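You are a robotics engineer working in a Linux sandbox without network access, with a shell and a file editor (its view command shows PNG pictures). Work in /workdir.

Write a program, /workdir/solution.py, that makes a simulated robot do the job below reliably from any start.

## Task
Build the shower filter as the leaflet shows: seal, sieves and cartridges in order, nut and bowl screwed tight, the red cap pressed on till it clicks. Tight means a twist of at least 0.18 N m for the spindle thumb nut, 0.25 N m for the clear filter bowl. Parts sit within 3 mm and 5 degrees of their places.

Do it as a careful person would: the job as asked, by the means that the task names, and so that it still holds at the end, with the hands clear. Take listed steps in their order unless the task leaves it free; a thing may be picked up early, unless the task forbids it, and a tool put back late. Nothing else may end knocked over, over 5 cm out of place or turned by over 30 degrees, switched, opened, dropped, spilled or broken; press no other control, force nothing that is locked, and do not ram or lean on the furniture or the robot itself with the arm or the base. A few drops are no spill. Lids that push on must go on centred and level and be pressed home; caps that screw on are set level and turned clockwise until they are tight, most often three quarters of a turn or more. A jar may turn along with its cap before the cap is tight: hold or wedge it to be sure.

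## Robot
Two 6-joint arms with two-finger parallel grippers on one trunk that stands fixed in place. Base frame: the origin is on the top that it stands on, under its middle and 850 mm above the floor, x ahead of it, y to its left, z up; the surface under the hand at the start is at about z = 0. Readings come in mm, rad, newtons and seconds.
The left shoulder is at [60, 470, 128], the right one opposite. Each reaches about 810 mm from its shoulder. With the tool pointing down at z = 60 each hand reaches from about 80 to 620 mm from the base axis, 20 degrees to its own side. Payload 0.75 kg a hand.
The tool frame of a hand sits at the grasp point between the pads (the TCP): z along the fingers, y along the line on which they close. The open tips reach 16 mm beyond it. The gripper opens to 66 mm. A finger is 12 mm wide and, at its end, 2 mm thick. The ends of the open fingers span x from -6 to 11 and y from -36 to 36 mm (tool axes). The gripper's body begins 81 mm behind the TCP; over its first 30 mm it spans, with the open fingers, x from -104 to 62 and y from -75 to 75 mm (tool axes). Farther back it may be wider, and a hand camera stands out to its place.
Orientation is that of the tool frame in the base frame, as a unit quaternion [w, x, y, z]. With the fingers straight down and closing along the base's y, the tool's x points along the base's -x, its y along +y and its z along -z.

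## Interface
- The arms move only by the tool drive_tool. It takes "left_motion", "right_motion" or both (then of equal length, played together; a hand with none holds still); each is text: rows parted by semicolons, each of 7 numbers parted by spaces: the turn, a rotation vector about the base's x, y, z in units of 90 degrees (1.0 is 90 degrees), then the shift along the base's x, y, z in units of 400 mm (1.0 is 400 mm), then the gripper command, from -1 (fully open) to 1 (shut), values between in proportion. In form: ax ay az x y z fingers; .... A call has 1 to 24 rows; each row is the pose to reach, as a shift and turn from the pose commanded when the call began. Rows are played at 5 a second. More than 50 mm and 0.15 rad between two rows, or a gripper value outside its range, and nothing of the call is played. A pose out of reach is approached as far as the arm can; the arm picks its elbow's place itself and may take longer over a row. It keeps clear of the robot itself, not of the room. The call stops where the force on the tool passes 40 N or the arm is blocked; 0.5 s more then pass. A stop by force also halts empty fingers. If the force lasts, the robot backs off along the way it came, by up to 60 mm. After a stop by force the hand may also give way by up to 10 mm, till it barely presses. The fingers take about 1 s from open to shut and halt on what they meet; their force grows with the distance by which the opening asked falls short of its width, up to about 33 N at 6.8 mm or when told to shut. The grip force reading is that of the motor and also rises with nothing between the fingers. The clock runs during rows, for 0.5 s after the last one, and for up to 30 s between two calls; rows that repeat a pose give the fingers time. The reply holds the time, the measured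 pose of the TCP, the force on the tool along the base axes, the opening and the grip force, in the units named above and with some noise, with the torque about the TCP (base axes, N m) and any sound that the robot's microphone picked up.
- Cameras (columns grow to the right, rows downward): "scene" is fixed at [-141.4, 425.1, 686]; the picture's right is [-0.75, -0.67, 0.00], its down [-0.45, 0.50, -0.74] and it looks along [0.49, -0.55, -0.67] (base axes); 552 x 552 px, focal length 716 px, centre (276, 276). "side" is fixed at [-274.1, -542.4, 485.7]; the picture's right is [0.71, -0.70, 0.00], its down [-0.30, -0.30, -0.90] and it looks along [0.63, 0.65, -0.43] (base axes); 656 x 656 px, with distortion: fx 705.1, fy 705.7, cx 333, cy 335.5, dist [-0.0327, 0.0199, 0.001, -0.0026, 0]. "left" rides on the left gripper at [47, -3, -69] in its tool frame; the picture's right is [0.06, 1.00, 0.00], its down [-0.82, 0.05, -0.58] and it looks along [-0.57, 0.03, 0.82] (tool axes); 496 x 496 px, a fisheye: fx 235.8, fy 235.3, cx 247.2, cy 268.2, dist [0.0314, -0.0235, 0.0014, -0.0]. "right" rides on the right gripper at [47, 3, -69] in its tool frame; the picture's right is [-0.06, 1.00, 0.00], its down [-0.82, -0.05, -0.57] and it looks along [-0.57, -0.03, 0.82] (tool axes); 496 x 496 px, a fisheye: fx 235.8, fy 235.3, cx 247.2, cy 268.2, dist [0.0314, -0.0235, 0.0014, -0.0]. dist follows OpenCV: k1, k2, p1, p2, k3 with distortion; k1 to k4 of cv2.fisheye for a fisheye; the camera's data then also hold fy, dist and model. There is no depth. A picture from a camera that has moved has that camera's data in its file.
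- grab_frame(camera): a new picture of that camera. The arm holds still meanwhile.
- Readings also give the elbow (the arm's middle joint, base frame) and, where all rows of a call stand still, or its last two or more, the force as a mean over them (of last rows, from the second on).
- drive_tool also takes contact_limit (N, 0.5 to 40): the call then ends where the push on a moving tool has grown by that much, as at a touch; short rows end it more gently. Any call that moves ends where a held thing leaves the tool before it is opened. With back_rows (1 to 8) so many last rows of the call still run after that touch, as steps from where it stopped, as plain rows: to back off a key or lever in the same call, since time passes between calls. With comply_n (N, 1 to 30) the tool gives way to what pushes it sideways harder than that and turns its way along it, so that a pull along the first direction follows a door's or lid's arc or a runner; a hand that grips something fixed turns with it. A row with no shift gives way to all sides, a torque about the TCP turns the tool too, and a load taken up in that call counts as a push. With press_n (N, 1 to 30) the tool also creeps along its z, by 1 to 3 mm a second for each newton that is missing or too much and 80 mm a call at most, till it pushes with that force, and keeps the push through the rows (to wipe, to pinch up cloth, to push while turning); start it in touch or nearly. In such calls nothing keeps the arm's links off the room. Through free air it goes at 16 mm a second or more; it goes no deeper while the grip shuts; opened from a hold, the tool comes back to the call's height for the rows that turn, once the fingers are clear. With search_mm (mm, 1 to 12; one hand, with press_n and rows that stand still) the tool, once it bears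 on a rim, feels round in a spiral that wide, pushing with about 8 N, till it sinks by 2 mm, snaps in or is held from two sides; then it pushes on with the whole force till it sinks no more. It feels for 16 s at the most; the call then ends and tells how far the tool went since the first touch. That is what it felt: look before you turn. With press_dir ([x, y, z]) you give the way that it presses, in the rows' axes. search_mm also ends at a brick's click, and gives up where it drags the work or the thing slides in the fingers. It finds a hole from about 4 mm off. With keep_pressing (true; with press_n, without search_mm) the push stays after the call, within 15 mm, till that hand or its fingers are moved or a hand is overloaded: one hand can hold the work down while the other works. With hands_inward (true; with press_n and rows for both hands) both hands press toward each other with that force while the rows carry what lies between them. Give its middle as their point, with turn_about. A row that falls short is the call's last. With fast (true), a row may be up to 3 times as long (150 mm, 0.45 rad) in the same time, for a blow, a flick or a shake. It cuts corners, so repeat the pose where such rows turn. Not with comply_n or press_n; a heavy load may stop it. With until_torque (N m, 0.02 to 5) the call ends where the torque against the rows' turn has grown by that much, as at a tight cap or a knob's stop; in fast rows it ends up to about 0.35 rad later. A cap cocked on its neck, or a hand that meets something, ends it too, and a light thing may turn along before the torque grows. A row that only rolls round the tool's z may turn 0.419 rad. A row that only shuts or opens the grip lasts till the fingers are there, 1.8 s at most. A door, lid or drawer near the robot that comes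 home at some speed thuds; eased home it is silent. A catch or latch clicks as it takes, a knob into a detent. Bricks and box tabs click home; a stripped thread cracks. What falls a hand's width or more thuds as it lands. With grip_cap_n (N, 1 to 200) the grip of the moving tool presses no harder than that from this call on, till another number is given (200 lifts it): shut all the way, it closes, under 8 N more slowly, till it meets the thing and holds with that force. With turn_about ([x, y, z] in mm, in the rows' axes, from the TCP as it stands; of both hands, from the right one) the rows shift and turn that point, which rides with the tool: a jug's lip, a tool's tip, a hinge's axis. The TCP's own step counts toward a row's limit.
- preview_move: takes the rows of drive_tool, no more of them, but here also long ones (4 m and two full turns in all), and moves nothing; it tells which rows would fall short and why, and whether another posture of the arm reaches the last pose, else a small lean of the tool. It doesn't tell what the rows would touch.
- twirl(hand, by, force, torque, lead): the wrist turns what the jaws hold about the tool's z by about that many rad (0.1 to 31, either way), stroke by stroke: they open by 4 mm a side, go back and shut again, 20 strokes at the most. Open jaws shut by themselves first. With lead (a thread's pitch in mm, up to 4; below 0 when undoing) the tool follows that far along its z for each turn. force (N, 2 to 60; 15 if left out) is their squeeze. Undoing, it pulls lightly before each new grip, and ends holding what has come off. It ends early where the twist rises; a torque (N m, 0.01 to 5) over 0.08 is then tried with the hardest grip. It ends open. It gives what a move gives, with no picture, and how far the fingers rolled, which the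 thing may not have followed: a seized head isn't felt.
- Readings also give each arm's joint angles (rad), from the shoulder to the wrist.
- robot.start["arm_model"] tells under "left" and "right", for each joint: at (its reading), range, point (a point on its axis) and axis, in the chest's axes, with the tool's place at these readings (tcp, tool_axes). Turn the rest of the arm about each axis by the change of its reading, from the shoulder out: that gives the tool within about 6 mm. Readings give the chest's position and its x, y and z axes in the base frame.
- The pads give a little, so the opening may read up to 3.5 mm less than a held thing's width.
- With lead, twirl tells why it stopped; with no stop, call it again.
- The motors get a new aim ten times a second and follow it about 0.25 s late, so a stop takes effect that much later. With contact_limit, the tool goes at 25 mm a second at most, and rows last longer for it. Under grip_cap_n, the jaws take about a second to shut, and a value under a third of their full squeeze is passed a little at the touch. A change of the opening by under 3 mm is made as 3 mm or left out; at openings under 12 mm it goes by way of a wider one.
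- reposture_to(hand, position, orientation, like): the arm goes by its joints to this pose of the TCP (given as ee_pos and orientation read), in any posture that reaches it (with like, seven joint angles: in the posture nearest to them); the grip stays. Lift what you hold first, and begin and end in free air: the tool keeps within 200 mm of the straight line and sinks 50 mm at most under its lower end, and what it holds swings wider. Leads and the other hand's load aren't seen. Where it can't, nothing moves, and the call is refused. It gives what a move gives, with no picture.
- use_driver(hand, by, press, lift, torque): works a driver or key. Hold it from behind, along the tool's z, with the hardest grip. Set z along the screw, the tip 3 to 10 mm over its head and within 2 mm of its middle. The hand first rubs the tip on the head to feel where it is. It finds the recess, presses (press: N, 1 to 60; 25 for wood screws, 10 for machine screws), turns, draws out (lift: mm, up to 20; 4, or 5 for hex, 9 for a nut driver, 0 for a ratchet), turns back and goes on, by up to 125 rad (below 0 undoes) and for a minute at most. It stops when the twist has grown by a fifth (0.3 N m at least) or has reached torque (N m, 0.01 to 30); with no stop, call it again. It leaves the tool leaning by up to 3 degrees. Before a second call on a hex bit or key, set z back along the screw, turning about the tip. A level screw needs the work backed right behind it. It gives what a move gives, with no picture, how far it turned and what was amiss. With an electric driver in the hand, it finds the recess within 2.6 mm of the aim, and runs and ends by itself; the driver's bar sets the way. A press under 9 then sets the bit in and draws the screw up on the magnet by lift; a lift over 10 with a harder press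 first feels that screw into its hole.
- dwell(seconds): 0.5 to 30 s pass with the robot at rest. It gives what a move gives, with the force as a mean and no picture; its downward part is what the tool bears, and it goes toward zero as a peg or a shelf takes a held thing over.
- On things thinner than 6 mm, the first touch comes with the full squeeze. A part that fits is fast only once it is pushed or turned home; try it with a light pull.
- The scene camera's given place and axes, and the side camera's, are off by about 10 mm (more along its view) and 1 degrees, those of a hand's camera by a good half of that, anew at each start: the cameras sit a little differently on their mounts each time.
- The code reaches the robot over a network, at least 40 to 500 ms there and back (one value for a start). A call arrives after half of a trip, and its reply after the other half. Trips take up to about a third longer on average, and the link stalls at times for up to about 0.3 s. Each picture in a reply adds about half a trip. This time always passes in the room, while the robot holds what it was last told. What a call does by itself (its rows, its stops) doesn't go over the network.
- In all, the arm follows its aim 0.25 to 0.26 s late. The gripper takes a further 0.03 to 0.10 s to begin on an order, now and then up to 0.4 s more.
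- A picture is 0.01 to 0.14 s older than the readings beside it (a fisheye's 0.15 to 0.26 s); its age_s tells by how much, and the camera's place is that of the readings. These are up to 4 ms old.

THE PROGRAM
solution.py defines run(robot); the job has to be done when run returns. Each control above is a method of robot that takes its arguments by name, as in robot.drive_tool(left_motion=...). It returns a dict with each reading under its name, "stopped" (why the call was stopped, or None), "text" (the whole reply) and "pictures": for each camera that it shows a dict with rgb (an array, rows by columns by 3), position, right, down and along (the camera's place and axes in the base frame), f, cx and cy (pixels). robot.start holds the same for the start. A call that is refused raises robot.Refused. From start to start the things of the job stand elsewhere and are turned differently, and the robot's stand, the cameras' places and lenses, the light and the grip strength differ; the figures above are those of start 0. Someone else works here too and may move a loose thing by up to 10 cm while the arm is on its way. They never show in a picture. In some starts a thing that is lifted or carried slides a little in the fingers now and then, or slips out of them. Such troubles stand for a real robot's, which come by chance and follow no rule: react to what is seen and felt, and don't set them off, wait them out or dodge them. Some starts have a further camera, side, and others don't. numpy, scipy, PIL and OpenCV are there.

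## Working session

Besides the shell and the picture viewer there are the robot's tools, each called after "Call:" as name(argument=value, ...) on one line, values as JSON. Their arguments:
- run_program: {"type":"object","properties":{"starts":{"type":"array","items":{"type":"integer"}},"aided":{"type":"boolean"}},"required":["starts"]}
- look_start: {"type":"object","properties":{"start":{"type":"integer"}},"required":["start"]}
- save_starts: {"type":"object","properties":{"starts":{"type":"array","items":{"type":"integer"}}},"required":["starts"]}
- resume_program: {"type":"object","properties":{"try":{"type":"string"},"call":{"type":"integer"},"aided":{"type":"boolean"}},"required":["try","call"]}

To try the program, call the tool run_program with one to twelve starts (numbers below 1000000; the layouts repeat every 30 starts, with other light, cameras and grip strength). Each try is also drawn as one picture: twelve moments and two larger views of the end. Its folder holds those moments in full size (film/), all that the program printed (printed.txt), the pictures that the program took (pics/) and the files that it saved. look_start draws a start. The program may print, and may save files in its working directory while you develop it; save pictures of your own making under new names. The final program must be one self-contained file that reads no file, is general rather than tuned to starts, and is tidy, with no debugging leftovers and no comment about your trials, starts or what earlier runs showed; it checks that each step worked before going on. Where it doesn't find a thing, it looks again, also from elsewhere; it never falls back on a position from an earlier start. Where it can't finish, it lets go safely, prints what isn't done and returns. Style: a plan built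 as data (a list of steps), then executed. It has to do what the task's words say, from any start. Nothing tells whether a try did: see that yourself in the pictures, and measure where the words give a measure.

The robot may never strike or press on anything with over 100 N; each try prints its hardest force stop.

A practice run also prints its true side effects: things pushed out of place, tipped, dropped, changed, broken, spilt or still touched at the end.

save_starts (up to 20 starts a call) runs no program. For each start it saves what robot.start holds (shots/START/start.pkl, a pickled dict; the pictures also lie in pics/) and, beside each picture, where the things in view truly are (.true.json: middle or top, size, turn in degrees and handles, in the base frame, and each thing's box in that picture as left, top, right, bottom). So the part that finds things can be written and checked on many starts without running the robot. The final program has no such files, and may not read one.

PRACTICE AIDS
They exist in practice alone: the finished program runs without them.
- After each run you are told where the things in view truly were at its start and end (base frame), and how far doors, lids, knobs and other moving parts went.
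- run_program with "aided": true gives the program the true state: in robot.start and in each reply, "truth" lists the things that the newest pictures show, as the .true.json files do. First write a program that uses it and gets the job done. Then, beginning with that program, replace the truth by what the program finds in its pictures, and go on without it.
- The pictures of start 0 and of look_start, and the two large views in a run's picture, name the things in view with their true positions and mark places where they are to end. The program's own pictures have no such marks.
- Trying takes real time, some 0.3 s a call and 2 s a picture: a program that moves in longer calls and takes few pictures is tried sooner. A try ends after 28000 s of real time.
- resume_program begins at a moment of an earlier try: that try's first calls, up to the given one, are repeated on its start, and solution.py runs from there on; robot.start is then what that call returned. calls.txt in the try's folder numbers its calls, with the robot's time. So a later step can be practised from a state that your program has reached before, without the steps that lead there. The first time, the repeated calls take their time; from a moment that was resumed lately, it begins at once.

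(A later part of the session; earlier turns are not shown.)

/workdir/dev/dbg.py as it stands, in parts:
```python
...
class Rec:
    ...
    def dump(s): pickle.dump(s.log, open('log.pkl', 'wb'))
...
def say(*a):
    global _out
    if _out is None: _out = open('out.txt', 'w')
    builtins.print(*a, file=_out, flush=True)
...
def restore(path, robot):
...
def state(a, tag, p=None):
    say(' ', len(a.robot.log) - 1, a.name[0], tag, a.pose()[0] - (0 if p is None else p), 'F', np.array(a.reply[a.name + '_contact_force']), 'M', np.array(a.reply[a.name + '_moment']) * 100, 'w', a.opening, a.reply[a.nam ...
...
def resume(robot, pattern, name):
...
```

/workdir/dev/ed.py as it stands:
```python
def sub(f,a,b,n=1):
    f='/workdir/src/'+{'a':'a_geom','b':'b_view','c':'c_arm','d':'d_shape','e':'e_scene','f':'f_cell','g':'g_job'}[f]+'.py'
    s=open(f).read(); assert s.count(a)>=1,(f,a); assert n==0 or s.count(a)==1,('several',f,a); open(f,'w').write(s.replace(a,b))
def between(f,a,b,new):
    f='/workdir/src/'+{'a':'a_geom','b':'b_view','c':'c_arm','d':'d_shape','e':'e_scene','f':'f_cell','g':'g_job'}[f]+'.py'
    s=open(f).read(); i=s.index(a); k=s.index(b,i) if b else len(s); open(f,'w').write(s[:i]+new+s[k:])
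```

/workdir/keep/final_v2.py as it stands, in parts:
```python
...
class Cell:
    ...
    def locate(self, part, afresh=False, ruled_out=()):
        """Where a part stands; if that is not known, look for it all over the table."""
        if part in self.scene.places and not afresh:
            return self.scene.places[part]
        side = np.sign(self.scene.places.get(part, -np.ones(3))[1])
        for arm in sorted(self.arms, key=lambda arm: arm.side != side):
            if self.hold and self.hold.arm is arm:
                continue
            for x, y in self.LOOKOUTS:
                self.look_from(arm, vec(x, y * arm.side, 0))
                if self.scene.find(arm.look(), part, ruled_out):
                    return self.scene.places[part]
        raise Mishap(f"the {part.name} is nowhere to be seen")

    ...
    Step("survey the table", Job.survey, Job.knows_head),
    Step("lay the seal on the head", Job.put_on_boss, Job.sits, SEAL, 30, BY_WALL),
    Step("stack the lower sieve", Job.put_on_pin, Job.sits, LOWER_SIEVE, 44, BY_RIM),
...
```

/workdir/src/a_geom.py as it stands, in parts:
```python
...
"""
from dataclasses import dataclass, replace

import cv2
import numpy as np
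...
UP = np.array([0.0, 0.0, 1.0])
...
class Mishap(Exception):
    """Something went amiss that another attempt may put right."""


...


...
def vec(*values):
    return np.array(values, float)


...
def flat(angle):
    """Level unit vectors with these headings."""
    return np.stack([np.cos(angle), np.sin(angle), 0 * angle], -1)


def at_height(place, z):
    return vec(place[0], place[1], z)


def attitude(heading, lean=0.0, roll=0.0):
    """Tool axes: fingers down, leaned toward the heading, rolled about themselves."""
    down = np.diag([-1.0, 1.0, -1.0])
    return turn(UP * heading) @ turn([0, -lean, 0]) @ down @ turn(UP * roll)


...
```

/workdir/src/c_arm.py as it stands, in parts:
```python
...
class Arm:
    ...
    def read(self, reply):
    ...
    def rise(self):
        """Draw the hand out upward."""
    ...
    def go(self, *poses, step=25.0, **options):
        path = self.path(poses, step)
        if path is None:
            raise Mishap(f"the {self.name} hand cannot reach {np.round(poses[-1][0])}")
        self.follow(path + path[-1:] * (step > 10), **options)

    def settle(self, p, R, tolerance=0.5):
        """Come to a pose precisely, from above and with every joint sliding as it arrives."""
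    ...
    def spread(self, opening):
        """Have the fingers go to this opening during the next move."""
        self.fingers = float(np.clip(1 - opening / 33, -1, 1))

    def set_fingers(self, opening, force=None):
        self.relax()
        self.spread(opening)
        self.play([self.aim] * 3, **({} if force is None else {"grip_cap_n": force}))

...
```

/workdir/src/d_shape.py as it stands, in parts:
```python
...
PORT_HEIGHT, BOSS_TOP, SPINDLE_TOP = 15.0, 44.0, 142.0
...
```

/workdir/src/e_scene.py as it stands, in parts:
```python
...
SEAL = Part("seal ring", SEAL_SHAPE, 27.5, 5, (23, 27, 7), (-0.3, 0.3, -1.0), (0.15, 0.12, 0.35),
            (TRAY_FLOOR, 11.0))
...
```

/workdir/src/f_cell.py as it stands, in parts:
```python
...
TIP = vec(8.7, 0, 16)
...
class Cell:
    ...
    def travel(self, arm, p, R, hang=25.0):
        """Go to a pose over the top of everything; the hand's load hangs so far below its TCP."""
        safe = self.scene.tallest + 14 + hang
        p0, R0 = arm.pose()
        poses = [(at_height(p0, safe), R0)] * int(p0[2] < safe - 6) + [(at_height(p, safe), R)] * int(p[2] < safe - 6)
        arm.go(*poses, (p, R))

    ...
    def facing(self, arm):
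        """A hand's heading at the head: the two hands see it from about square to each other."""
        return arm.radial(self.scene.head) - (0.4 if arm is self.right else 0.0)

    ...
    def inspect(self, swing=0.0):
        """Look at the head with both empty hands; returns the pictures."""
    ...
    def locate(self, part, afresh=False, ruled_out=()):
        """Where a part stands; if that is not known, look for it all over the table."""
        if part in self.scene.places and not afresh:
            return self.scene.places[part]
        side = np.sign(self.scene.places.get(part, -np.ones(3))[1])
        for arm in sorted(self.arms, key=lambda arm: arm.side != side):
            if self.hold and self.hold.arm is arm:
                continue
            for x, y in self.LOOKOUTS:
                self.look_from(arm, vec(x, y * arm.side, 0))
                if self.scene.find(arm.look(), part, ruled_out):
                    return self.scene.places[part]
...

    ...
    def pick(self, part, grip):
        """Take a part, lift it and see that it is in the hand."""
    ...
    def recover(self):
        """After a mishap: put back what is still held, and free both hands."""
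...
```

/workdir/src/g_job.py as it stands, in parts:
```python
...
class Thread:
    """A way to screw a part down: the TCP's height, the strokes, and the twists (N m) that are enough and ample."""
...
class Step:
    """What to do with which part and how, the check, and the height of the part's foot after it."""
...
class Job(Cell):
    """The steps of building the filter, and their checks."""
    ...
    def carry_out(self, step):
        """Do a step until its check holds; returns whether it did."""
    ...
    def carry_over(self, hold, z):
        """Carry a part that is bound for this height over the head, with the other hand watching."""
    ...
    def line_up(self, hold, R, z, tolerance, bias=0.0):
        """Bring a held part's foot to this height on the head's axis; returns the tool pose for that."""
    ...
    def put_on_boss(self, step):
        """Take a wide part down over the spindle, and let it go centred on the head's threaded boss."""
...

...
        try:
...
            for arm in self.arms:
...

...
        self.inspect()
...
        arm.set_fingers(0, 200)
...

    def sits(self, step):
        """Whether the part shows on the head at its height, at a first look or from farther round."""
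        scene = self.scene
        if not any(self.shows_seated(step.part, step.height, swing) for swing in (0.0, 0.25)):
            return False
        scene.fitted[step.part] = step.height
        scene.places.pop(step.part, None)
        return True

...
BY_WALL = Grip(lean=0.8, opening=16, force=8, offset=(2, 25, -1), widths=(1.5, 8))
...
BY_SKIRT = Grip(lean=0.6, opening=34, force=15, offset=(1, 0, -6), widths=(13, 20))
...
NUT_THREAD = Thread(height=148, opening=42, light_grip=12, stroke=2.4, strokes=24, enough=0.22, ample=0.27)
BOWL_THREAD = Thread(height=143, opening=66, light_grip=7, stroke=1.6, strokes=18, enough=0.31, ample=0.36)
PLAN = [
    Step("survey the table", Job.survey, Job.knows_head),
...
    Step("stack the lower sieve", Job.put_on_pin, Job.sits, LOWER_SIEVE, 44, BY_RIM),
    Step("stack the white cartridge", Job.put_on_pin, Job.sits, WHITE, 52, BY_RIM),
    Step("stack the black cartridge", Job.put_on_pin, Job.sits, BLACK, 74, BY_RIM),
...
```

View /workdir/v/crook.png

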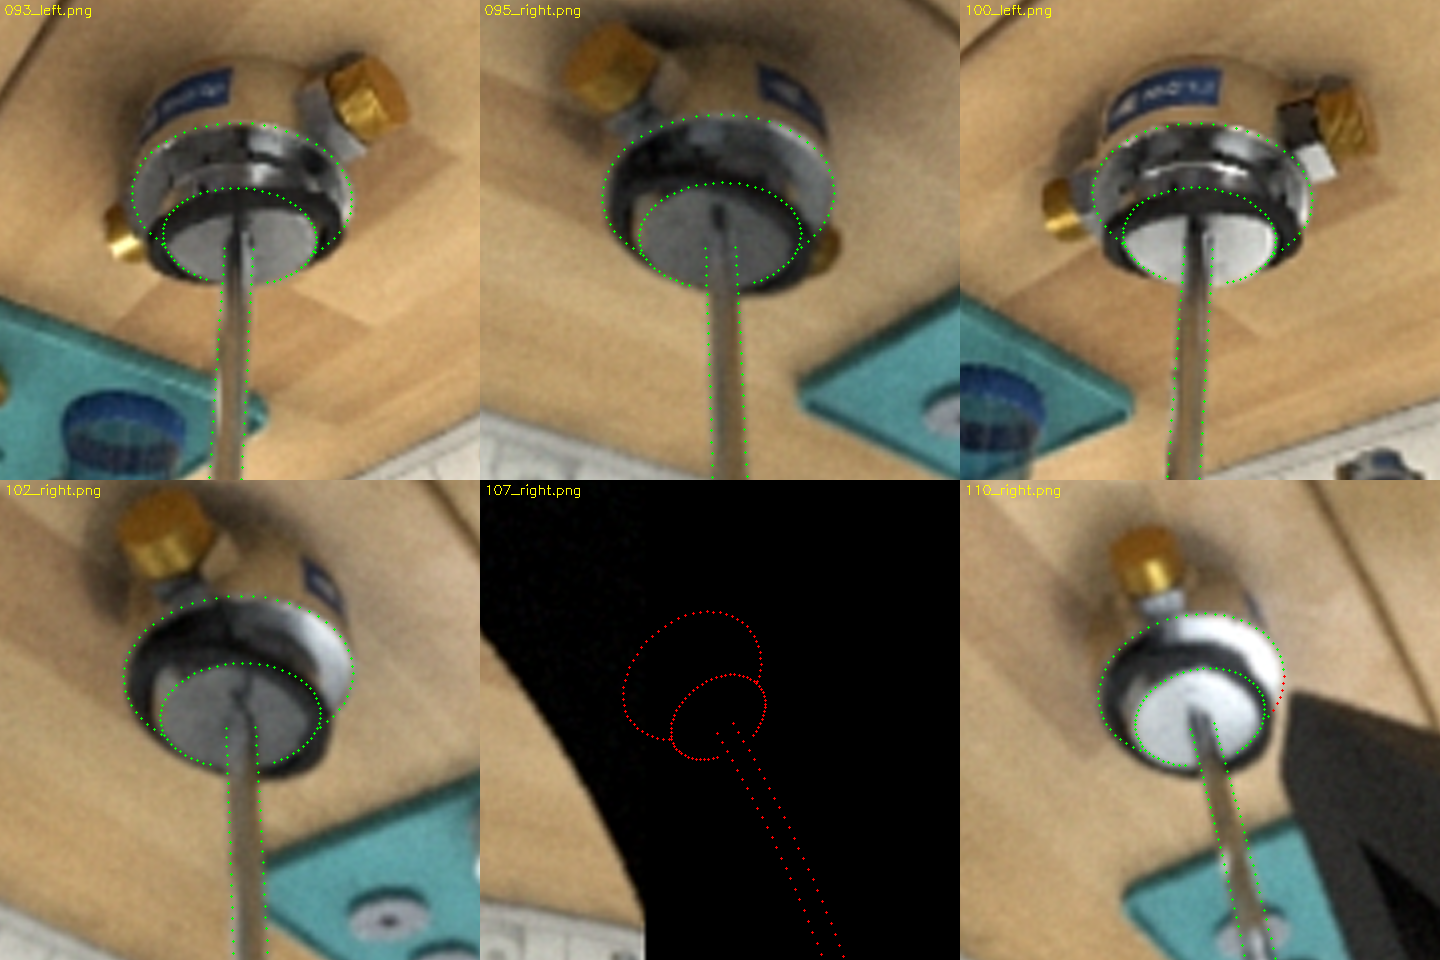

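```bash
cd /workdir/dev; python3 - <<'EOF'
from ed import *
sub('a','''    """Something went amiss that another attempt may put right."""
''','''    """Something went amiss that another attempt may put right."""


class Missing(Mishap):
    """A part does not stand anywhere on the table."""
''')
sub('f','raise Mishap(f"the {part.name} is nowhere to be seen")','raise Missing(f"the {part.name} is nowhere to be seen")')
sub('g','''    def sits(self, step):
''','''    def lay_seal(self, step):
        """Put the seal on the boss. One that is not on the table may have fallen onto the boss and hang there."""
        try:
            self.put_on_boss(step)
        except Missing:
            for arm in self.arms:
                self.stroke_down(arm)

    def stroke_down(self, arm):
        """With the shut fingertips, on either side of the spindle: push a ring off the boss's edge, then down."""
        self.inspect()
        head, heading = self.scene.head, self.facing(arm)
        R = attitude(heading, BY_WALL.lean)
        arm.set_fingers(0, 200)
        for out in flat(heading + vec(1, -1) * np.pi / 2):
            first, *rest = [(at_height(head, BOSS_TOP + z) + out * r - R @ TIP, R) for r, z in RING_STROKE]
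            self.travel(arm, first[0] + UP * 12, R)
            arm.settle(*first)
            for pose in rest:
                arm.go(pose, step=2, free=False)
                state(arm, 'stroke', pose[0])  # dbg

    def sits(self, step):
''')
sub('g','''NUT_THREAD = Thread(''','''RING_STROKE = ((11, 10), (11, 1.5), (20.5, 1.5), (20, 9), (25.5, 9), (25.5, -8), (26, 16))
NUT_THREAD = Thread(''')
sub('g','Step("lay the seal on the head", Job.put_on_boss,','Step("lay the seal on the head", Job.lay_seal,')
EOF
cat > e44.py <<'EOF'

def run(robot):
    robot = Rec(robot)
    job = restore('/workdir/runs/049_start122/ck_cal.pkl', robot)
    for a in job.arms: a.read(robot.start); a.aim = a.q - a.sag; a.spread(a.opening)
    job.recover()
    say(job.carry_out(PLAN[1]))
    robot.dump()
EOF
cd ..; ./mk dev/e44.py; python3 - <<'EOF'
import glob,re,collections,numpy as np
D=collections.defaultdict(list)
for f in glob.glob('/workdir/runs/04[019]_start*/out.txt'):
    step='cal';prev=''
    L=open(f).read().split('\n')
    for i,l in enumerate(L):
        if l.startswith('STEP'): step=l[5:-2]
        if l.startswith('   head ['):
            D[(step,'held' if L[i-1].startswith('   in hand') else 'free')].append(float(l.split()[-1]))
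for k,v in D.items(): print(k,len(v),np.round(np.percentile(v,[0,2,10,50,90]),2))
EOF
sed -n 62,72p runs/049_start122/calls.txt
```

```text
('survey the table', 'free') 31 [0.62 0.62 0.64 0.69 0.72]
('lay the seal on the head', 'held') 112 [0.43 0.44 0.48 0.59 0.68]
('lay the seal on the head', 'free') 40 [0.42 0.44 0.47 0.6  0.64]
('stack the lower sieve', 'held') 86 [0.48 0.49 0.51 0.56 0.6 ]
('stack the lower sieve', 'free') 30 [0.58 0.59 0.59 0.64 0.67]
('stack the white cartridge', 'held') 94 [0.5  0.52 0.55 0.61 0.66]
('stack the white cartridge', 'free') 30 [0.59 0.6  0.62 0.66 0.68]
('stack the black cartridge', 'held') 77 [0.51 0.52 0.55 0.62 0.65]
('stack the black cartridge', 'free') 30 [0.49 0.51 0.53 0.56 0.6 ]
('stack the orange cartridge', 'held') 78 [0.45 0.46 0.48 0.52 0.56]
('stack the orange cartridge', 'free') 34 [0.44 0.47 0.5  0.58 0.61]
('stack the upper sieve', 'held') 87 [0.44 0.45 0.47 0.52 0.56]
('stack the upper sieve', 'free') 41 [0.46 0.48 0.5  0.56 0.59]
('set the nut on the spindle', 'held') 109 [0.41 0.43 0.46 0.52 0.56]
('set the nut on the spindle', 'free') 30 [0.51 0.53 0.56 0.58 0.61]
('screw the nut tight', 'free') 96 [0.41 0.47 0.49 0.56 0.6 ]
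('set the bowl on the head', 'held') 119 [0.4  0.45 0.48 0.55 0.6 ]
('set the bowl on the head', 'free') 32 [0.42 0.43 0.56 0.61 0.64]
('screw the bowl tight', 'free') 90 [0.41 0.43 0.45 0.58 0.62]
('set the red cap on the bowl', 'held') 70 [0.41 0.44 0.49 0.54 0.58]
('set the red cap on the bowl', 'free') 30 [0.54 0.56 0.57 0.6  0.62]
('press the red cap till it clicks', 'free') 60 [0.45 0.48 0.52 0.57 0.62]
62 90.8 s dwell
63 91.0 s grab_frame
64 95.6 s drive_tool
65 96.5 s drive_tool
66 98.3 s drive_tool
67 100.2 s drive_tool
68 101.2 s reposture_to
69 102.0 s drive_tool
70 103.3 s drive_tool
71 105.2 s drive_tool
72 106.1 s reposture_to
```

Call:
resume_program(try="049_start122", call=64, aided=true)

```text
start 122: the program ran to its end; ended at 311 s after 117 calls; force stops 0; side effects: none; picture: runs/050_start122/film.png
truly, at the start (base frame, mm): filter head middle [278.0, -42.0, 71.0], turned -105.0 degrees; seal ring middle [265.0, -305.0, 14.0], turned -90.0 degrees; sieve disc middle [333.0, 191.0, 8.0], turned -93.0 degrees; sieve disc middle [330.0, 131.0, 8.0], turned -93.0 degrees; white floss cartridge middle [257.0, 103.0, 15.0], turned -93.0 degrees; black carbon cartridge middle [263.0, 225.0, 15.0], turned -93.0 degrees; orange bead cartridge middle [260.0, 164.0, 15.0], turned -93.0 degrees; spindle thumb nut middle [260.0, -215.0, 11.0], turned -90.0 degrees; clear filter bowl middle [332.0, -220.0, 69.0], turned -90.0 degrees; red vent cap middle [340.0, -305.0, 12.0], turned -90.0 degrees; shower filter leaflet middle [550.0, -50.0, 133.0], turned -90.0 degrees; cartridge tray middle [295.0, 163.0, 6.0], turned -93.0 degrees; filter parts tray middle [300.0, -260.0, 6.0], turned -90.0 degrees
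truly, at the end (base frame, mm): filter head middle [292.0, -38.0, 71.0], turned -105.0 degrees; seal ring middle [291.0, -38.0, 33.0], turned -44.0 degrees; sieve disc middle [333.0, 191.0, 8.0], turned -93.0 degrees; sieve disc middle [330.0, 131.0, 8.0], turned -93.0 degrees; white floss cartridge middle [257.0, 103.0, 15.0], turned -93.0 degrees; black carbon cartridge middle [263.0, 225.0, 15.0], turned -93.0 degrees; orange bead cartridge middle [260.0, 164.0, 15.0], turned -93.0 degrees; spindle thumb nut middle [260.0, -215.0, 11.0], turned -90.0 degrees; clear filter bowl middle [332.0, -220.0, 69.0], turned -90.0 degrees; red vent cap middle [340.0, -305.0, 12.0], turned -90.0 degrees; cartridge tray middle [295.0, 163.0, 6.0], turned -93.0 degrees; filter parts tray middle [300.0, -260.0, 6.0], turned -90.0 degrees; shower filter leaflet middle [550.0, -50.0, 133.0], turned -90.0 degrees; wringer bed middle [56.0, -50.0, -152.0], turned -90.0 degrees
```

```bash
cd /workdir; grep -v "find " runs/050_start122/out.txt | cut -c1-170
```

```text
STEP lay the seal on the head 0
   head [280.8 -39.9   0. ] moved [ 0.1 -0.2  0. ] 0.6
  66 l stroke [-0.5 -0.   4.3] F [-0.1 -1.4  2.7] M [12.  5. -4.] w 0.0 21.6  
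  67 l stroke [-0.  -1.5  4.4] F [-3.5  4.1  0.1] M [-9. -6.  2.] w 0.0 21.3  
  68 l stroke [ 0.4 -0.6 -3.2] F [-1.3  0.7 -1.6] M [-10.  -5.   3.] w 0.0 21.0  
  69 l stroke [-1.5 -0.5 -3.8] F [ 1.2 -2.3 -0.9] M [ -6. -10.   5.] w 0.0 21.2  
  70 l stroke [ 0.  -0.8  4.2] F [ 1.4 -0.7  1.1] M [ 8.  7. -4.] w 0.0 21.1  
  71 l stroke [-1.1 -0.  -9.6] F [ 1.  -0.8 -3.7] M [-9. -5.  7.] w 0.0 21.7  
  78 l stroke [-0.3 -0.3  1.4] F [ 0.5 -1.5  2.7] M [8. 5. 2.] w 0.0 21.3  
  79 l stroke [ 0.5 -0.8  2.1] F [-2.3  4.8  0.5] M [-11.  -4.  -1.] w 0.0 21.5  
  80 l stroke [ 0.1  0.1 -5.4] F [-1.5  0.3 -2. ] M [-12.  -6.  -3.] w 0.0 21.4  
  81 l stroke [ 0.4 -0.2 -4.7] F [ 2.1 -3.  -1.2] M [-12.   2.  -2.] w 0.0 20.9  
  82 l stroke [ 0.1 -1.   2.9] F [ 0.5 -0.4  2.1] M [12.  6.  4.] w 0.0 21.0  
  83 l stroke [ -0.3   0.7 -10.6] F [ 1.1  0.6 -3. ] M [-12.  -7.  -7.] w 0.0 20.6  
   head [291.1 -42.1   0.1] moved [10.3 -2.2  0.1] 0.54
  97 r stroke [-0.1  0.8  0. ] F [ 0.1 -0.3  2.4] M [ -7.  -5. -12.] w 0.0 19.6  
  98 r stroke [ 1.1 -0.7 -1. ] F [-0.8 -5.1 -0.1] M [9. 4. 7.] w 0.0 19.7  
  99 r stroke [ 0.1 -0.9 -8.1] F [-0.4 -1.2 -3. ] M [5. 9. 9.] w 0.0 20.0  
  100 r stroke [ 1.2 -1.6 -4.6] F [-0.6 -1.3 -2.4] M [ 0. -2.  4.] w 0.0 19.6  
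  101 r stroke [ 0.5 -0.9  0.1] F [-0.5  0.1  2. ] M [-7. -6. -9.] w 0.0 19.8  
  102 r stroke [-0.4 -0.6 -8.8] F [ 0.3  0.8 -3.5] M [ 7.  1. 16.] w 0.0 19.7  
  107 r stroke [-0.3 -0.7  0.5] F [-0.6  0.4  1.6] M [-4. -6. -7.] w 0.0 19.2  
  108 r stroke [-1.7  2.2 -0.4] F [0.7 3.7 3.4] M [ -1. -10. -12.] w 0.0 19.9  
  109 r stroke [-1.4  0.4 -7.5] F [ 0.   0.1 -2.7] M [ 6.  4. 10.] w 0.0 19.2  
  110 r stroke [-1.8  0.1 -7. ] F [ 2.2  4.  -2.4] M [ -3.  -8. -10.] w 0.0 19.4  
  111 r stroke [-0.7 -0.8  0.5] F [-0.1 -2.   2.4] M [-2. -1. -3.] w 0.0 19.2  
  112 r stroke [-0.  -1.4 -7.8] F [ 0.5 -0.6 -2.9] M [ 5.  4. 10.] w 0.0 19.5  
   head [294.8 -35.5   0.5] moved [3.7 6.6 0.5] 0.61
  sits seal ring [-0.4 -0.4  1.1] [ 0.7 -0.1 57.3] 0.8 0.6
   truth filter head [292.0, -38.0, 71.0] [0.0, 142.0] yaw -105.0 tilt 0 
   truth seal ring [291.0, -38.0, 33.0] [30.0, 35.0] yaw -44.0 tilt 0 
   truth wringer bed [56.0, -50.0, -152.0] [-230.0, -74.0] yaw -90.0 tilt 0 
True
```

```bash
cd /workdir/dev; python3 - <<'EOF'
from ed import *
between('g','''    def lay_seal(self, step):''','''    def sits(self, step):''','''    def lay_seal(self, step):
        """Put the seal on the boss. One that is not on the table may have fallen onto the boss and hang there."""
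        try:
            self.put_on_boss(step)
        except Missing:
            for arm, side in product(self.arms, (1, -1)):
                self.stroke_down(arm, side)
                if self.sits(step):
                    break

    def stroke_down(self, arm, side):
        """With the shut fingertips, to the left or right of the spindle: push a ring off the boss's edge, then down."""
        head, out = self.scene.head, flat(self.facing(arm) + side * np.pi / 2)
        R = attitude(self.facing(arm) - side * 0.6, BY_WALL.lean)
        first, *rest = [(at_height(head, BOSS_TOP + z) + out * r - R @ TIP, R) for r, z in RING_STROKE]
        arm.set_fingers(0, 200)
        self.travel(arm, first[0] + UP * 12 + out * 4, R)
        arm.settle(*first)
        for pose in rest:
            arm.go(pose, step=2, free=False)
            state(arm, 'stroke', pose[0])  # dbg

''')
sub('g','RING_STROKE = ((11, 10), (11, 1.5), (20.5, 1.5), (20, 9), (25.5, 9), (25.5, -8), (26, 16))','RING_STROKE = ((13, 10), (13, 0.5), (19, 0.5), (18, 22), (27, 22), (27, -7), (28, 22))')
sub('a','from dataclasses import dataclass, replace\n','from dataclasses import dataclass, replace\nfrom itertools import product\n')
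EOF
cat > e45.py <<'EOF'

def run(robot):
    robot = Rec(robot)
    job = resume(robot, '04[19]_start*', 'cal')
    k = int(open('/workdir/dev/count').read()); open('/workdir/dev/count', 'w').write(str(k + 1))
    d, u = [(4, 0.5), (7, 2.6), (10, 4.4), (14, 1.5), (5, 5.5), (8, 3.5), (12, 0), (3, 2)][k % 8]
    step = PLAN[1]
    hold = job.pick(step.part, step.way)
    R = job.carry_over(hold, BOSS_TOP)
    job.line_up(hold, R, SPINDLE_TOP + 7, 2.0, flat(u) * d)
    hold.arm.set_fingers(16); job.hold = None; hold.arm.rise()
    say('DROPPED', d, u, job.sits(step))
    for rnd in range(2):
        for arm, side in product(job.arms, (1, -1)):
            if SEAL in job.scene.fitted: break
            job.stroke_down(arm, side); say('STROKED', arm.name, side, job.sits(step))
    robot.dump()
EOF
echo 0 > count; cd ..; ./mk dev/e45.py
```

```text
(no output)
```

Call:
resume_program(try="041_start110", call=45, aided=true)

```text
start 110: the program ran to its end; ended at 155 s after 42 calls; force stops 0; side effects: none; picture: runs/051_start110/film.png
truly, at the start (base frame, mm): filter head middle [206.0, -46.0, 71.0], turned -90.0 degrees; seal ring middle [207.0, -302.0, 14.0], turned -90.0 degrees; sieve disc middle [287.0, 190.0, 8.0], turned -90.0 degrees; sieve disc middle [287.0, 130.0, 8.0], turned -90.0 degrees; white floss cartridge middle [215.0, 99.0, 15.0], turned -90.0 degrees; black carbon cartridge middle [215.0, 221.0, 15.0], turned -90.0 degrees; orange bead cartridge middle [215.0, 160.0, 15.0], turned -90.0 degrees; spindle thumb nut middle [202.0, -212.0, 11.0], turned -90.0 degrees; clear filter bowl middle [274.0, -217.0, 69.0], turned -90.0 degrees; red vent cap middle [282.0, -303.0, 12.0], turned -90.0 degrees; shower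 filter leaflet middle [500.0, -50.0, 133.0], turned -90.0 degrees; cartridge tray middle [250.0, 160.0, 6.0], turned -90.0 degrees; filter parts tray middle [242.0, -257.0, 6.0], turned -90.0 degrees
truly, at the end (base frame, mm): filter head middle [206.0, -46.0, 71.0], turned -90.0 degrees; seal ring middle [206.0, -46.0, 33.0], turned -6.0 degrees; sieve disc middle [287.0, 190.0, 8.0], turned -90.0 degrees; sieve disc middle [287.0, 130.0, 8.0], turned -90.0 degrees; white floss cartridge middle [215.0, 99.0, 15.0], turned -90.0 degrees; black carbon cartridge middle [215.0, 221.0, 15.0], turned -90.0 degrees; orange bead cartridge middle [215.0, 160.0, 15.0], turned -90.0 degrees; spindle thumb nut middle [202.0, -212.0, 11.0], turned -90.0 degrees; clear filter bowl middle [274.0, -217.0, 69.0], turned -90.0 degrees; red vent cap middle [282.0, -303.0, 12.0], turned -90.0 degrees; cartridge tray middle [250.0, 160.0, 6.0], turned -90.0 degrees; filter parts tray middle [242.0, -257.0, 6.0], turned -90.0 degrees; shower filter leaflet middle [500.0, -50.0, 133.0], turned -90.0 degrees
```

Call:
resume_program(try="041_start117", call=45, aided=true)

```text
start 117: the program ran to its end; ended at 127 s after 40 calls; force stops 0; side effects: none; picture: runs/052_start117/film.png
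truly, at the start (base frame, mm): filter head middle [283.0, -81.0, 71.0], turned -100.0 degrees; seal ring middle [265.0, -305.0, 14.0], turned -90.0 degrees; sieve disc middle [337.0, 190.0, 8.0], turned -90.0 degrees; sieve disc middle [337.0, 130.0, 8.0], turned -90.0 degrees; white floss cartridge middle [265.0, 99.0, 15.0], turned -90.0 degrees; black carbon cartridge middle [265.0, 221.0, 15.0], turned -90.0 degrees; orange bead cartridge middle [265.0, 160.0, 15.0], turned -90.0 degrees; spindle thumb nut middle [260.0, -215.0, 11.0], turned -90.0 degrees; clear filter bowl middle [332.0, -220.0, 69.0], turned -90.0 degrees; red vent cap middle [340.0, -305.0, 12.0], turned -90.0 degrees; shower filter leaflet middle [550.0, -50.0, 133.0], turned -90.0 degrees; cartridge tray middle [300.0, 160.0, 6.0], turned -90.0 degrees; filter parts tray middle [300.0, -260.0, 6.0], turned -90.0 degrees
truly, at the end (base frame, mm): filter head middle [283.0, -81.0, 71.0], turned -100.0 degrees; seal ring middle [284.0, -82.0, 33.0], turned -62.0 degrees; sieve disc middle [337.0, 190.0, 8.0], turned -90.0 degrees; sieve disc middle [337.0, 130.0, 8.0], turned -90.0 degrees; white floss cartridge middle [265.0, 99.0, 15.0], turned -90.0 degrees; black carbon cartridge middle [265.0, 221.0, 15.0], turned -90.0 degrees; orange bead cartridge middle [265.0, 160.0, 15.0], turned -90.0 degrees; spindle thumb nut middle [260.0, -215.0, 11.0], turned -90.0 degrees; clear filter bowl middle [332.0, -220.0, 69.0], turned -90.0 degrees; red vent cap middle [340.0, -305.0, 12.0], turned -90.0 degrees; filter parts tray middle [300.0, -260.0, 6.0], turned -90.0 degrees; cartridge tray middle [300.0, 160.0, 6.0], turned -90.0 degrees; shower filter leaflet middle [550.0, -50.0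, 133.0], turned -90.0 degrees
```

Call:
resume_program(try="041_start111", call=45, aided=true)

```text
start 111: the program crashed; ended at 222 s after 94 calls; force stops 0; side effects: none; picture: runs/053_start111/film.png
truly, at the start (base frame, mm): filter head middle [292.0, -48.0, 71.0], turned -93.0 degrees; seal ring middle [265.0, -305.0, 14.0], turned -90.0 degrees; sieve disc middle [337.0, 190.0, 8.0], turned -90.0 degrees; sieve disc middle [337.0, 130.0, 8.0], turned -90.0 degrees; white floss cartridge middle [265.0, 99.0, 15.0], turned -90.0 degrees; black carbon cartridge middle [265.0, 221.0, 15.0], turned -90.0 degrees; orange bead cartridge middle [265.0, 160.0, 15.0], turned -90.0 degrees; spindle thumb nut middle [260.0, -215.0, 11.0], turned -90.0 degrees; clear filter bowl middle [332.0, -220.0, 69.0], turned -90.0 degrees; red vent cap middle [340.0, -305.0, 12.0], turned -90.0 degrees; cartridge tray middle [300.0, 160.0, 6.0], turned -90.0 degrees; shower filter leaflet middle [550.0, -50.0, 133.0], turned -90.0 degrees; filter parts tray middle [300.0, -260.0, 6.0], turned -90.0 degrees
truly, at the end (base frame, mm): filter head middle [293.0, -49.0, 71.0], turned -93.0 degrees; seal ring middle [284.0, -60.0, 40.0], turned -27.0 degrees; sieve disc middle [337.0, 190.0, 8.0], turned -90.0 degrees; sieve disc middle [337.0, 130.0, 8.0], turned -90.0 degrees; white floss cartridge middle [265.0, 99.0, 15.0], turned -90.0 degrees; black carbon cartridge middle [265.0, 221.0, 15.0], turned -90.0 degrees; orange bead cartridge middle [265.0, 160.0, 15.0], turned -90.0 degrees; spindle thumb nut middle [260.0, -215.0, 11.0], turned -90.0 degrees; clear filter bowl middle [332.0, -220.0, 69.0], turned -90.0 degrees; red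 vent cap middle [340.0, -305.0, 12.0], turned -90.0 degrees; cartridge tray middle [300.0, 160.0, 6.0], turned -90.0 degrees; shower filter leaflet middle [550.0, -50.0, 133.0], turned -90.0 degrees; filter parts tray middle [300.0, -260.0, 6.0], turned -90.0 degrees
Traceback (most recent call last):
  File "solution.py", line 1681, in run
    job.stroke_down(arm, side); say('STROKED', arm.name, side, job.sits(step))
    ~~~~~~~~~~~~~~~^^^^^^^^^^^
  File "solution.py", line 1435, in stroke_down
    self.travel(arm, first[0] + UP * 12 + out * 4, R)
    ~~~~~~~~~~~^^^^^^^^^^^^^^^^^^^^^^^^^^^^^^^^^^^^^^
  File "solution.py", line 1064, in travel
    arm.go(*poses, (p, R))
    ~~~~~~^^^^^^^^^^^^^^^^
  File "solution.py", line 536, in go
    self.follow(path + path[-1:] * (step > 10), **options)
    ~~~~~~~~~~~^^^^^^^^^^^^^^^^^^^^^^^^^^^^^^^^^^^^^^^^^^^
  File "solution.py", line 524, in follow
    self.play(aims, **options)
    ~~~~~~~~~^^^^^^^^^^^^^^^^^
  File "solution.py", line 480, in play
    raise Mishap(self.reply["stopped"] or f"the {self.name} hand fell short")
<run_path>.Mishap: the right hand fell short
```

Call:
resume_program(try="041_start116", call=45, aided=true)

```text
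start 116: the program crashed; ended at 239 s after 106 calls; force stops 0; side effects: none; picture: runs/054_start116/film.png
truly, at the start (base frame, mm): filter head middle [298.0, -90.0, 71.0], turned -89.0 degrees; seal ring middle [265.0, -305.0, 14.0], turned -90.0 degrees; sieve disc middle [337.0, 190.0, 8.0], turned -90.0 degrees; sieve disc middle [337.0, 130.0, 8.0], turned -90.0 degrees; white floss cartridge middle [265.0, 99.0, 15.0], turned -90.0 degrees; black carbon cartridge middle [265.0, 221.0, 15.0], turned -90.0 degrees; orange bead cartridge middle [265.0, 160.0, 15.0], turned -90.0 degrees; spindle thumb nut middle [260.0, -215.0, 11.0], turned -90.0 degrees; clear filter bowl middle [332.0, -220.0, 69.0], turned -90.0 degrees; red vent cap middle [340.0, -305.0, 12.0], turned -90.0 degrees; cartridge tray middle [300.0, 160.0, 6.0], turned -90.0 degrees; filter parts tray middle [300.0, -260.0, 6.0], turned -90.0 degrees; shower filter leaflet middle [550.0, -50.0, 133.0], turned -90.0 degrees
truly, at the end (base frame, mm): filter head middle [297.0, -91.0, 71.0], turned -90.0 degrees; seal ring middle [308.0, -83.0, 40.0], turned -64.0 degrees; sieve disc middle [337.0, 190.0, 8.0], turned -90.0 degrees; sieve disc middle [337.0, 130.0, 8.0], turned -90.0 degrees; white floss cartridge middle [265.0, 99.0, 15.0], turned -90.0 degrees; black carbon cartridge middle [265.0, 221.0, 15.0], turned -90.0 degrees; orange bead cartridge middle [265.0, 160.0, 15.0], turned -90.0 degrees; spindle thumb nut middle [260.0, -215.0, 11.0], turned -90.0 degrees; clear filter bowl middle [332.0, -220.0, 69.0], turned -90.0 degrees; red vent cap middle [340.0, -305.0, 12.0], turned -90.0 degrees; filter parts tray middle [300.0, -260.0, 6.0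], turned -90.0 degrees; cartridge tray middle [300.0, 160.0, 6.0], turned -90.0 degrees; shower filter leaflet middle [550.0, -50.0, 133.0], turned -90.0 degrees
Traceback (most recent call last):
  File "solution.py", line 1681, in run
    job.stroke_down(arm, side); say('STROKED', arm.name, side, job.sits(step))
    ~~~~~~~~~~~~~~~^^^^^^^^^^^
  File "solution.py", line 1435, in stroke_down
    self.travel(arm, first[0] + UP * 12 + out * 4, R)
    ~~~~~~~~~~~^^^^^^^^^^^^^^^^^^^^^^^^^^^^^^^^^^^^^^
  File "solution.py", line 1064, in travel
    arm.go(*poses, (p, R))
    ~~~~~~^^^^^^^^^^^^^^^^
  File "solution.py", line 536, in go
    self.follow(path + path[-1:] * (step > 10), **options)
    ~~~~~~~~~~~^^^^^^^^^^^^^^^^^^^^^^^^^^^^^^^^^^^^^^^^^^^
  File "solution.py", line 524, in follow
    self.play(aims, **options)
    ~~~~~~~~~^^^^^^^^^^^^^^^^^
  File "solution.py", line 480, in play
    raise Mishap(self.reply["stopped"] or f"the {self.name} hand fell short")
<run_path>.Mishap: the right hand fell short
```

```bash
cd /workdir; for d in runs/05[1-4]_*; do echo == $d; grep "DROPPED\|STROKED\|truth seal\|truth filter\|sits" $d/out.txt | cut -c1-120; done
```

```text
== runs/051_start110
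  sits seal ring [ 0.2 -0.4  0.9] [-0.8 -0.  57.3] 0.72 0.37
   truth filter head [206.0, -46.0, 71.0] [0.0, 142.0] yaw -90.0 tilt 0 
   truth seal ring [206.0, -46.0, 33.0] [30.0, 35.0] yaw -6.0 tilt 0 
DROPPED 4 0.5 True
== runs/052_start117
  sits seal ring [ 0.4 -0.4  0.7] [-1.6  1.7 57.3] 0.78 0.49
   truth filter head [283.0, -81.0, 71.0] [0.0, 142.0] yaw -100.0 tilt 0 
   truth seal ring [284.0, -82.0, 33.0] [30.0, 35.0] yaw -62.0 tilt 0 
DROPPED 7 2.6 True
== runs/053_start111
  sits seal ring [-3.2 -1.8  3.4] [ 0.7  2.7 57.2] 0.41 0.39
   truth filter head [292.0, -48.0, 71.0] [0.0, 142.0] yaw -93.0 tilt 0 
   truth seal ring [290.0, -59.0, 41.0] [23.0, 60.0] yaw -32.0 tilt 27 
  sits seal ring [ 1.4 -0.5  1.7] [-2.9  1.3 57.2] 0.29 0.42
   truth filter head [292.0, -48.0, 71.0] [0.0, 142.0] yaw -93.0 tilt 0 
   truth seal ring [290.0, -59.0, 41.0] [23.0, 60.0] yaw -32.0 tilt 27 
DROPPED 10 4.4 False
  sits seal ring [-3.2 -2.3  4.2] [-0.1  2.6 57.2] 0.42 0.49
   truth filter head [292.0, -48.0, 71.0] [0.0, 142.0] yaw -93.0 tilt 0 
   truth seal ring [287.0, -63.0, 41.0] [24.0, 57.0] yaw -25.0 tilt 27 
  sits seal ring [ 0.7 -0.8  1.1] [-1.   1.6 57.3] 0.32 0.42
   truth filter head [292.0, -48.0, 71.0] [0.0, 142.0] yaw -93.0 tilt 0 
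   truth seal ring [287.0, -63.0, 41.0] [24.0, 57.0] yaw -25.0 tilt 27 
STROKED left 1 False
  sits seal ring [ 1.  -0.6  0.6] [-0.8  0.8 57.3] 0.39 0.53
   truth filter head [293.0, -49.0, 71.0] [0.0, 142.0] yaw -93.0 tilt 0 
   truth seal ring [284.0, -60.0, 40.0] [20.0, 60.0] yaw -27.0 tilt 32 
  sits seal ring [-2.7 -2.8  6.1] [-0.5  0.2 57.3] 0.4 0.33
   truth filter head [293.0, -49.0, 71.0] [0.0, 142.0] yaw -93.0 tilt 0 
   truth seal ring [284.0, -60.0, 40.0] [20.0, 60.0] yaw -27.0 tilt 32 
STROKED left -1 False
== runs/054_start116
  sits seal ring [ 1.1 -0.6 -1.7] [ 0.8  0.2 57.3] 0.41 0.51
   truth filter head [298.0, -90.0, 71.0] [0.0, 142.0] yaw -89.0 tilt 0 
   truth seal ring [309.0, -82.0, 40.0] [19.0, 61.0] yaw -68.0 tilt 33 
  sits seal ring [-1.1 -1.9  0.6] [ 2.   1.5 57.2] 0.39 0.55
   truth filter head [298.0, -90.0, 71.0] [0.0, 142.0] yaw -89.0 tilt 0 
   truth seal ring [309.0, -82.0, 40.0] [19.0, 61.0] yaw -68.0 tilt 33 
DROPPED 14 1.5 False
  sits seal ring [ 1.  -0.9 -1.5] [ 1.5  1.  57.3] 0.42 0.54
   truth filter head [297.0, -91.0, 71.0] [0.0, 142.0] yaw -90.0 tilt 0 
   truth seal ring [307.0, -82.0, 40.0] [19.0, 61.0] yaw -61.0 tilt 34 
  sits seal ring [-1.6 -1.8  1.5] [ 1.3  1.  57.3] 0.38 0.48
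   truth filter head [297.0, -91.0, 71.0] [0.0, 142.0] yaw -90.0 tilt 0 
   truth seal ring [307.0, -82.0, 40.0] [19.0, 61.0] yaw -61.0 tilt 34 
STROKED left 1 False
  sits seal ring [ 1.3 -0.9 -1.8] [ 0.9  0.5 57.3] 0.44 0.54
   truth filter head [297.0, -91.0, 71.0] [0.0, 142.0] yaw -90.0 tilt 0 
   truth seal ring [308.0, -83.0, 40.0] [19.0, 61.0] yaw -64.0 tilt 33 
  sits seal ring [ 1.6 -0.8 -0.8] [ 0.9 -0.1 57.3] 0.31 0.56
   truth filter head [297.0, -91.0, 71.0] [0.0, 142.0] yaw -90.0 tilt 0 
   truth seal ring [308.0, -83.0, 40.0] [19.0, 61.0] yaw -64.0 tilt 33 
STROKED left -1 False
```

```bash
cd /workdir && ls && ls src keep dev | head -120 && cat fin mk && wc -l src/*.py keep/final_v2.py
```

```text
__pycache__
dev
fin
keep
mk
pics
runs
shots
solution.py
src
start0
v
dev:
ba0.py
ba1.py
base.py
clear.py
count
crook.py
dbg.py
drops.py
e1.py
e10.py
e11.py
e12.py
e13.py
e14.py
e15.py
e16.py
e17.py
e18.py
e19.py
e2.py
e20.py
e21.py
e22.py
e23.py
e3.py
e4.py
e40.py
e41.py
e42.py
e43.py
e44.py
e45.py
e5.py
e6.py
e7.py
e8.py
e9.py
ed.py
evp.py
fing.py
fit0.py
jumps.py
kin.py
lib.py
loose.py
low.py
mkpairs.py
mp.py
off.py
old_shape.txt
pairs.py
reach.py
reach2.py
sp.py
stops.py
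sumry.py
t1.py
t2.py
t3.py
t4.py
t5.py
t6.py
terms.py
track.py
upside.py
w1.py
w10.py
w11.py
w2.py
w3.py
w4.py
w5.py
w6.py
w6r.py
w7.py
w8.py
w9.py
wr.py
wr2.py
x0.py
x1.py

keep:
final_v1.py
final_v2.py
src_v1

src:
a_geom.py
b_view.py
c_arm.py
d_shape.py
e_scene.py
f_cell.py
g_job.py
#!/bin/bash
cd /workdir; cat src/*.py | grep -v '# dbg' > solution.py; python3 -m py_compile solution.py
#!/bin/bash
cd /workdir; cat src/*.py dev/dbg.py "$@" > solution.py; python3 -m py_compile solution.py
   132 src/a_geom.py
   258 src/b_view.py
   199 src/c_arm.py
   140 src/d_shape.py
   214 src/e_scene.py
   295 src/f_cell.py
   357 src/g_job.py
  1539 keep/final_v2.py
  3134 total
```

```bash
cd /workdir && ./fin; diff keep/final_v2.py solution.py
```

```text
5a6
> from itertools import product
18a20,23
> class Missing(Mishap):
>     """A part does not stand anywhere on the table."""
> 
> 
1111c1116
<         raise Mishap(f"the {part.name} is nowhere to be seen")
---
>         raise Missing(f"the {part.name} is nowhere to be seen")
1394a1400,1420
>     def lay_seal(self, step):
>         """Put the seal on the boss. One that is not on the table may have fallen onto the boss and hang there."""
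>         try:
>             self.put_on_boss(step)
>         except Missing:
>             for arm, side in product(self.arms, (1, -1)):
>                 self.stroke_down(arm, side)
>                 if self.sits(step):
>                     break
> 
>     def stroke_down(self, arm, side):
>         """With the shut fingertips, to the left or right of the spindle: push a ring off the boss's edge, then down."""
>         head, out = self.scene.head, flat(self.facing(arm) + side * np.pi / 2)
>         R = attitude(self.facing(arm) - side * 0.6, BY_WALL.lean)
>         first, *rest = [(at_height(head, BOSS_TOP + z) + out * r - R @ TIP, R) for r, z in RING_STROKE]
>         arm.set_fingers(0, 200)
>         self.travel(arm, first[0] + UP * 12 + out * 4, R)
>         arm.settle(*first)
>         for pose in rest:
>             arm.go(pose, step=2, free=False)
> 
1513a1540
> RING_STROKE = ((13, 10), (13, 0.5), (19, 0.5), (18, 22), (27, 22), (27, -7), (28, 22))
1519c1546
<     Step("lay the seal on the head", Job.put_on_boss, Job.sits, SEAL, 30, BY_WALL),
---
>     Step("lay the seal on the head", Job.lay_seal, Job.sits, SEAL, 30, BY_WALL),
```

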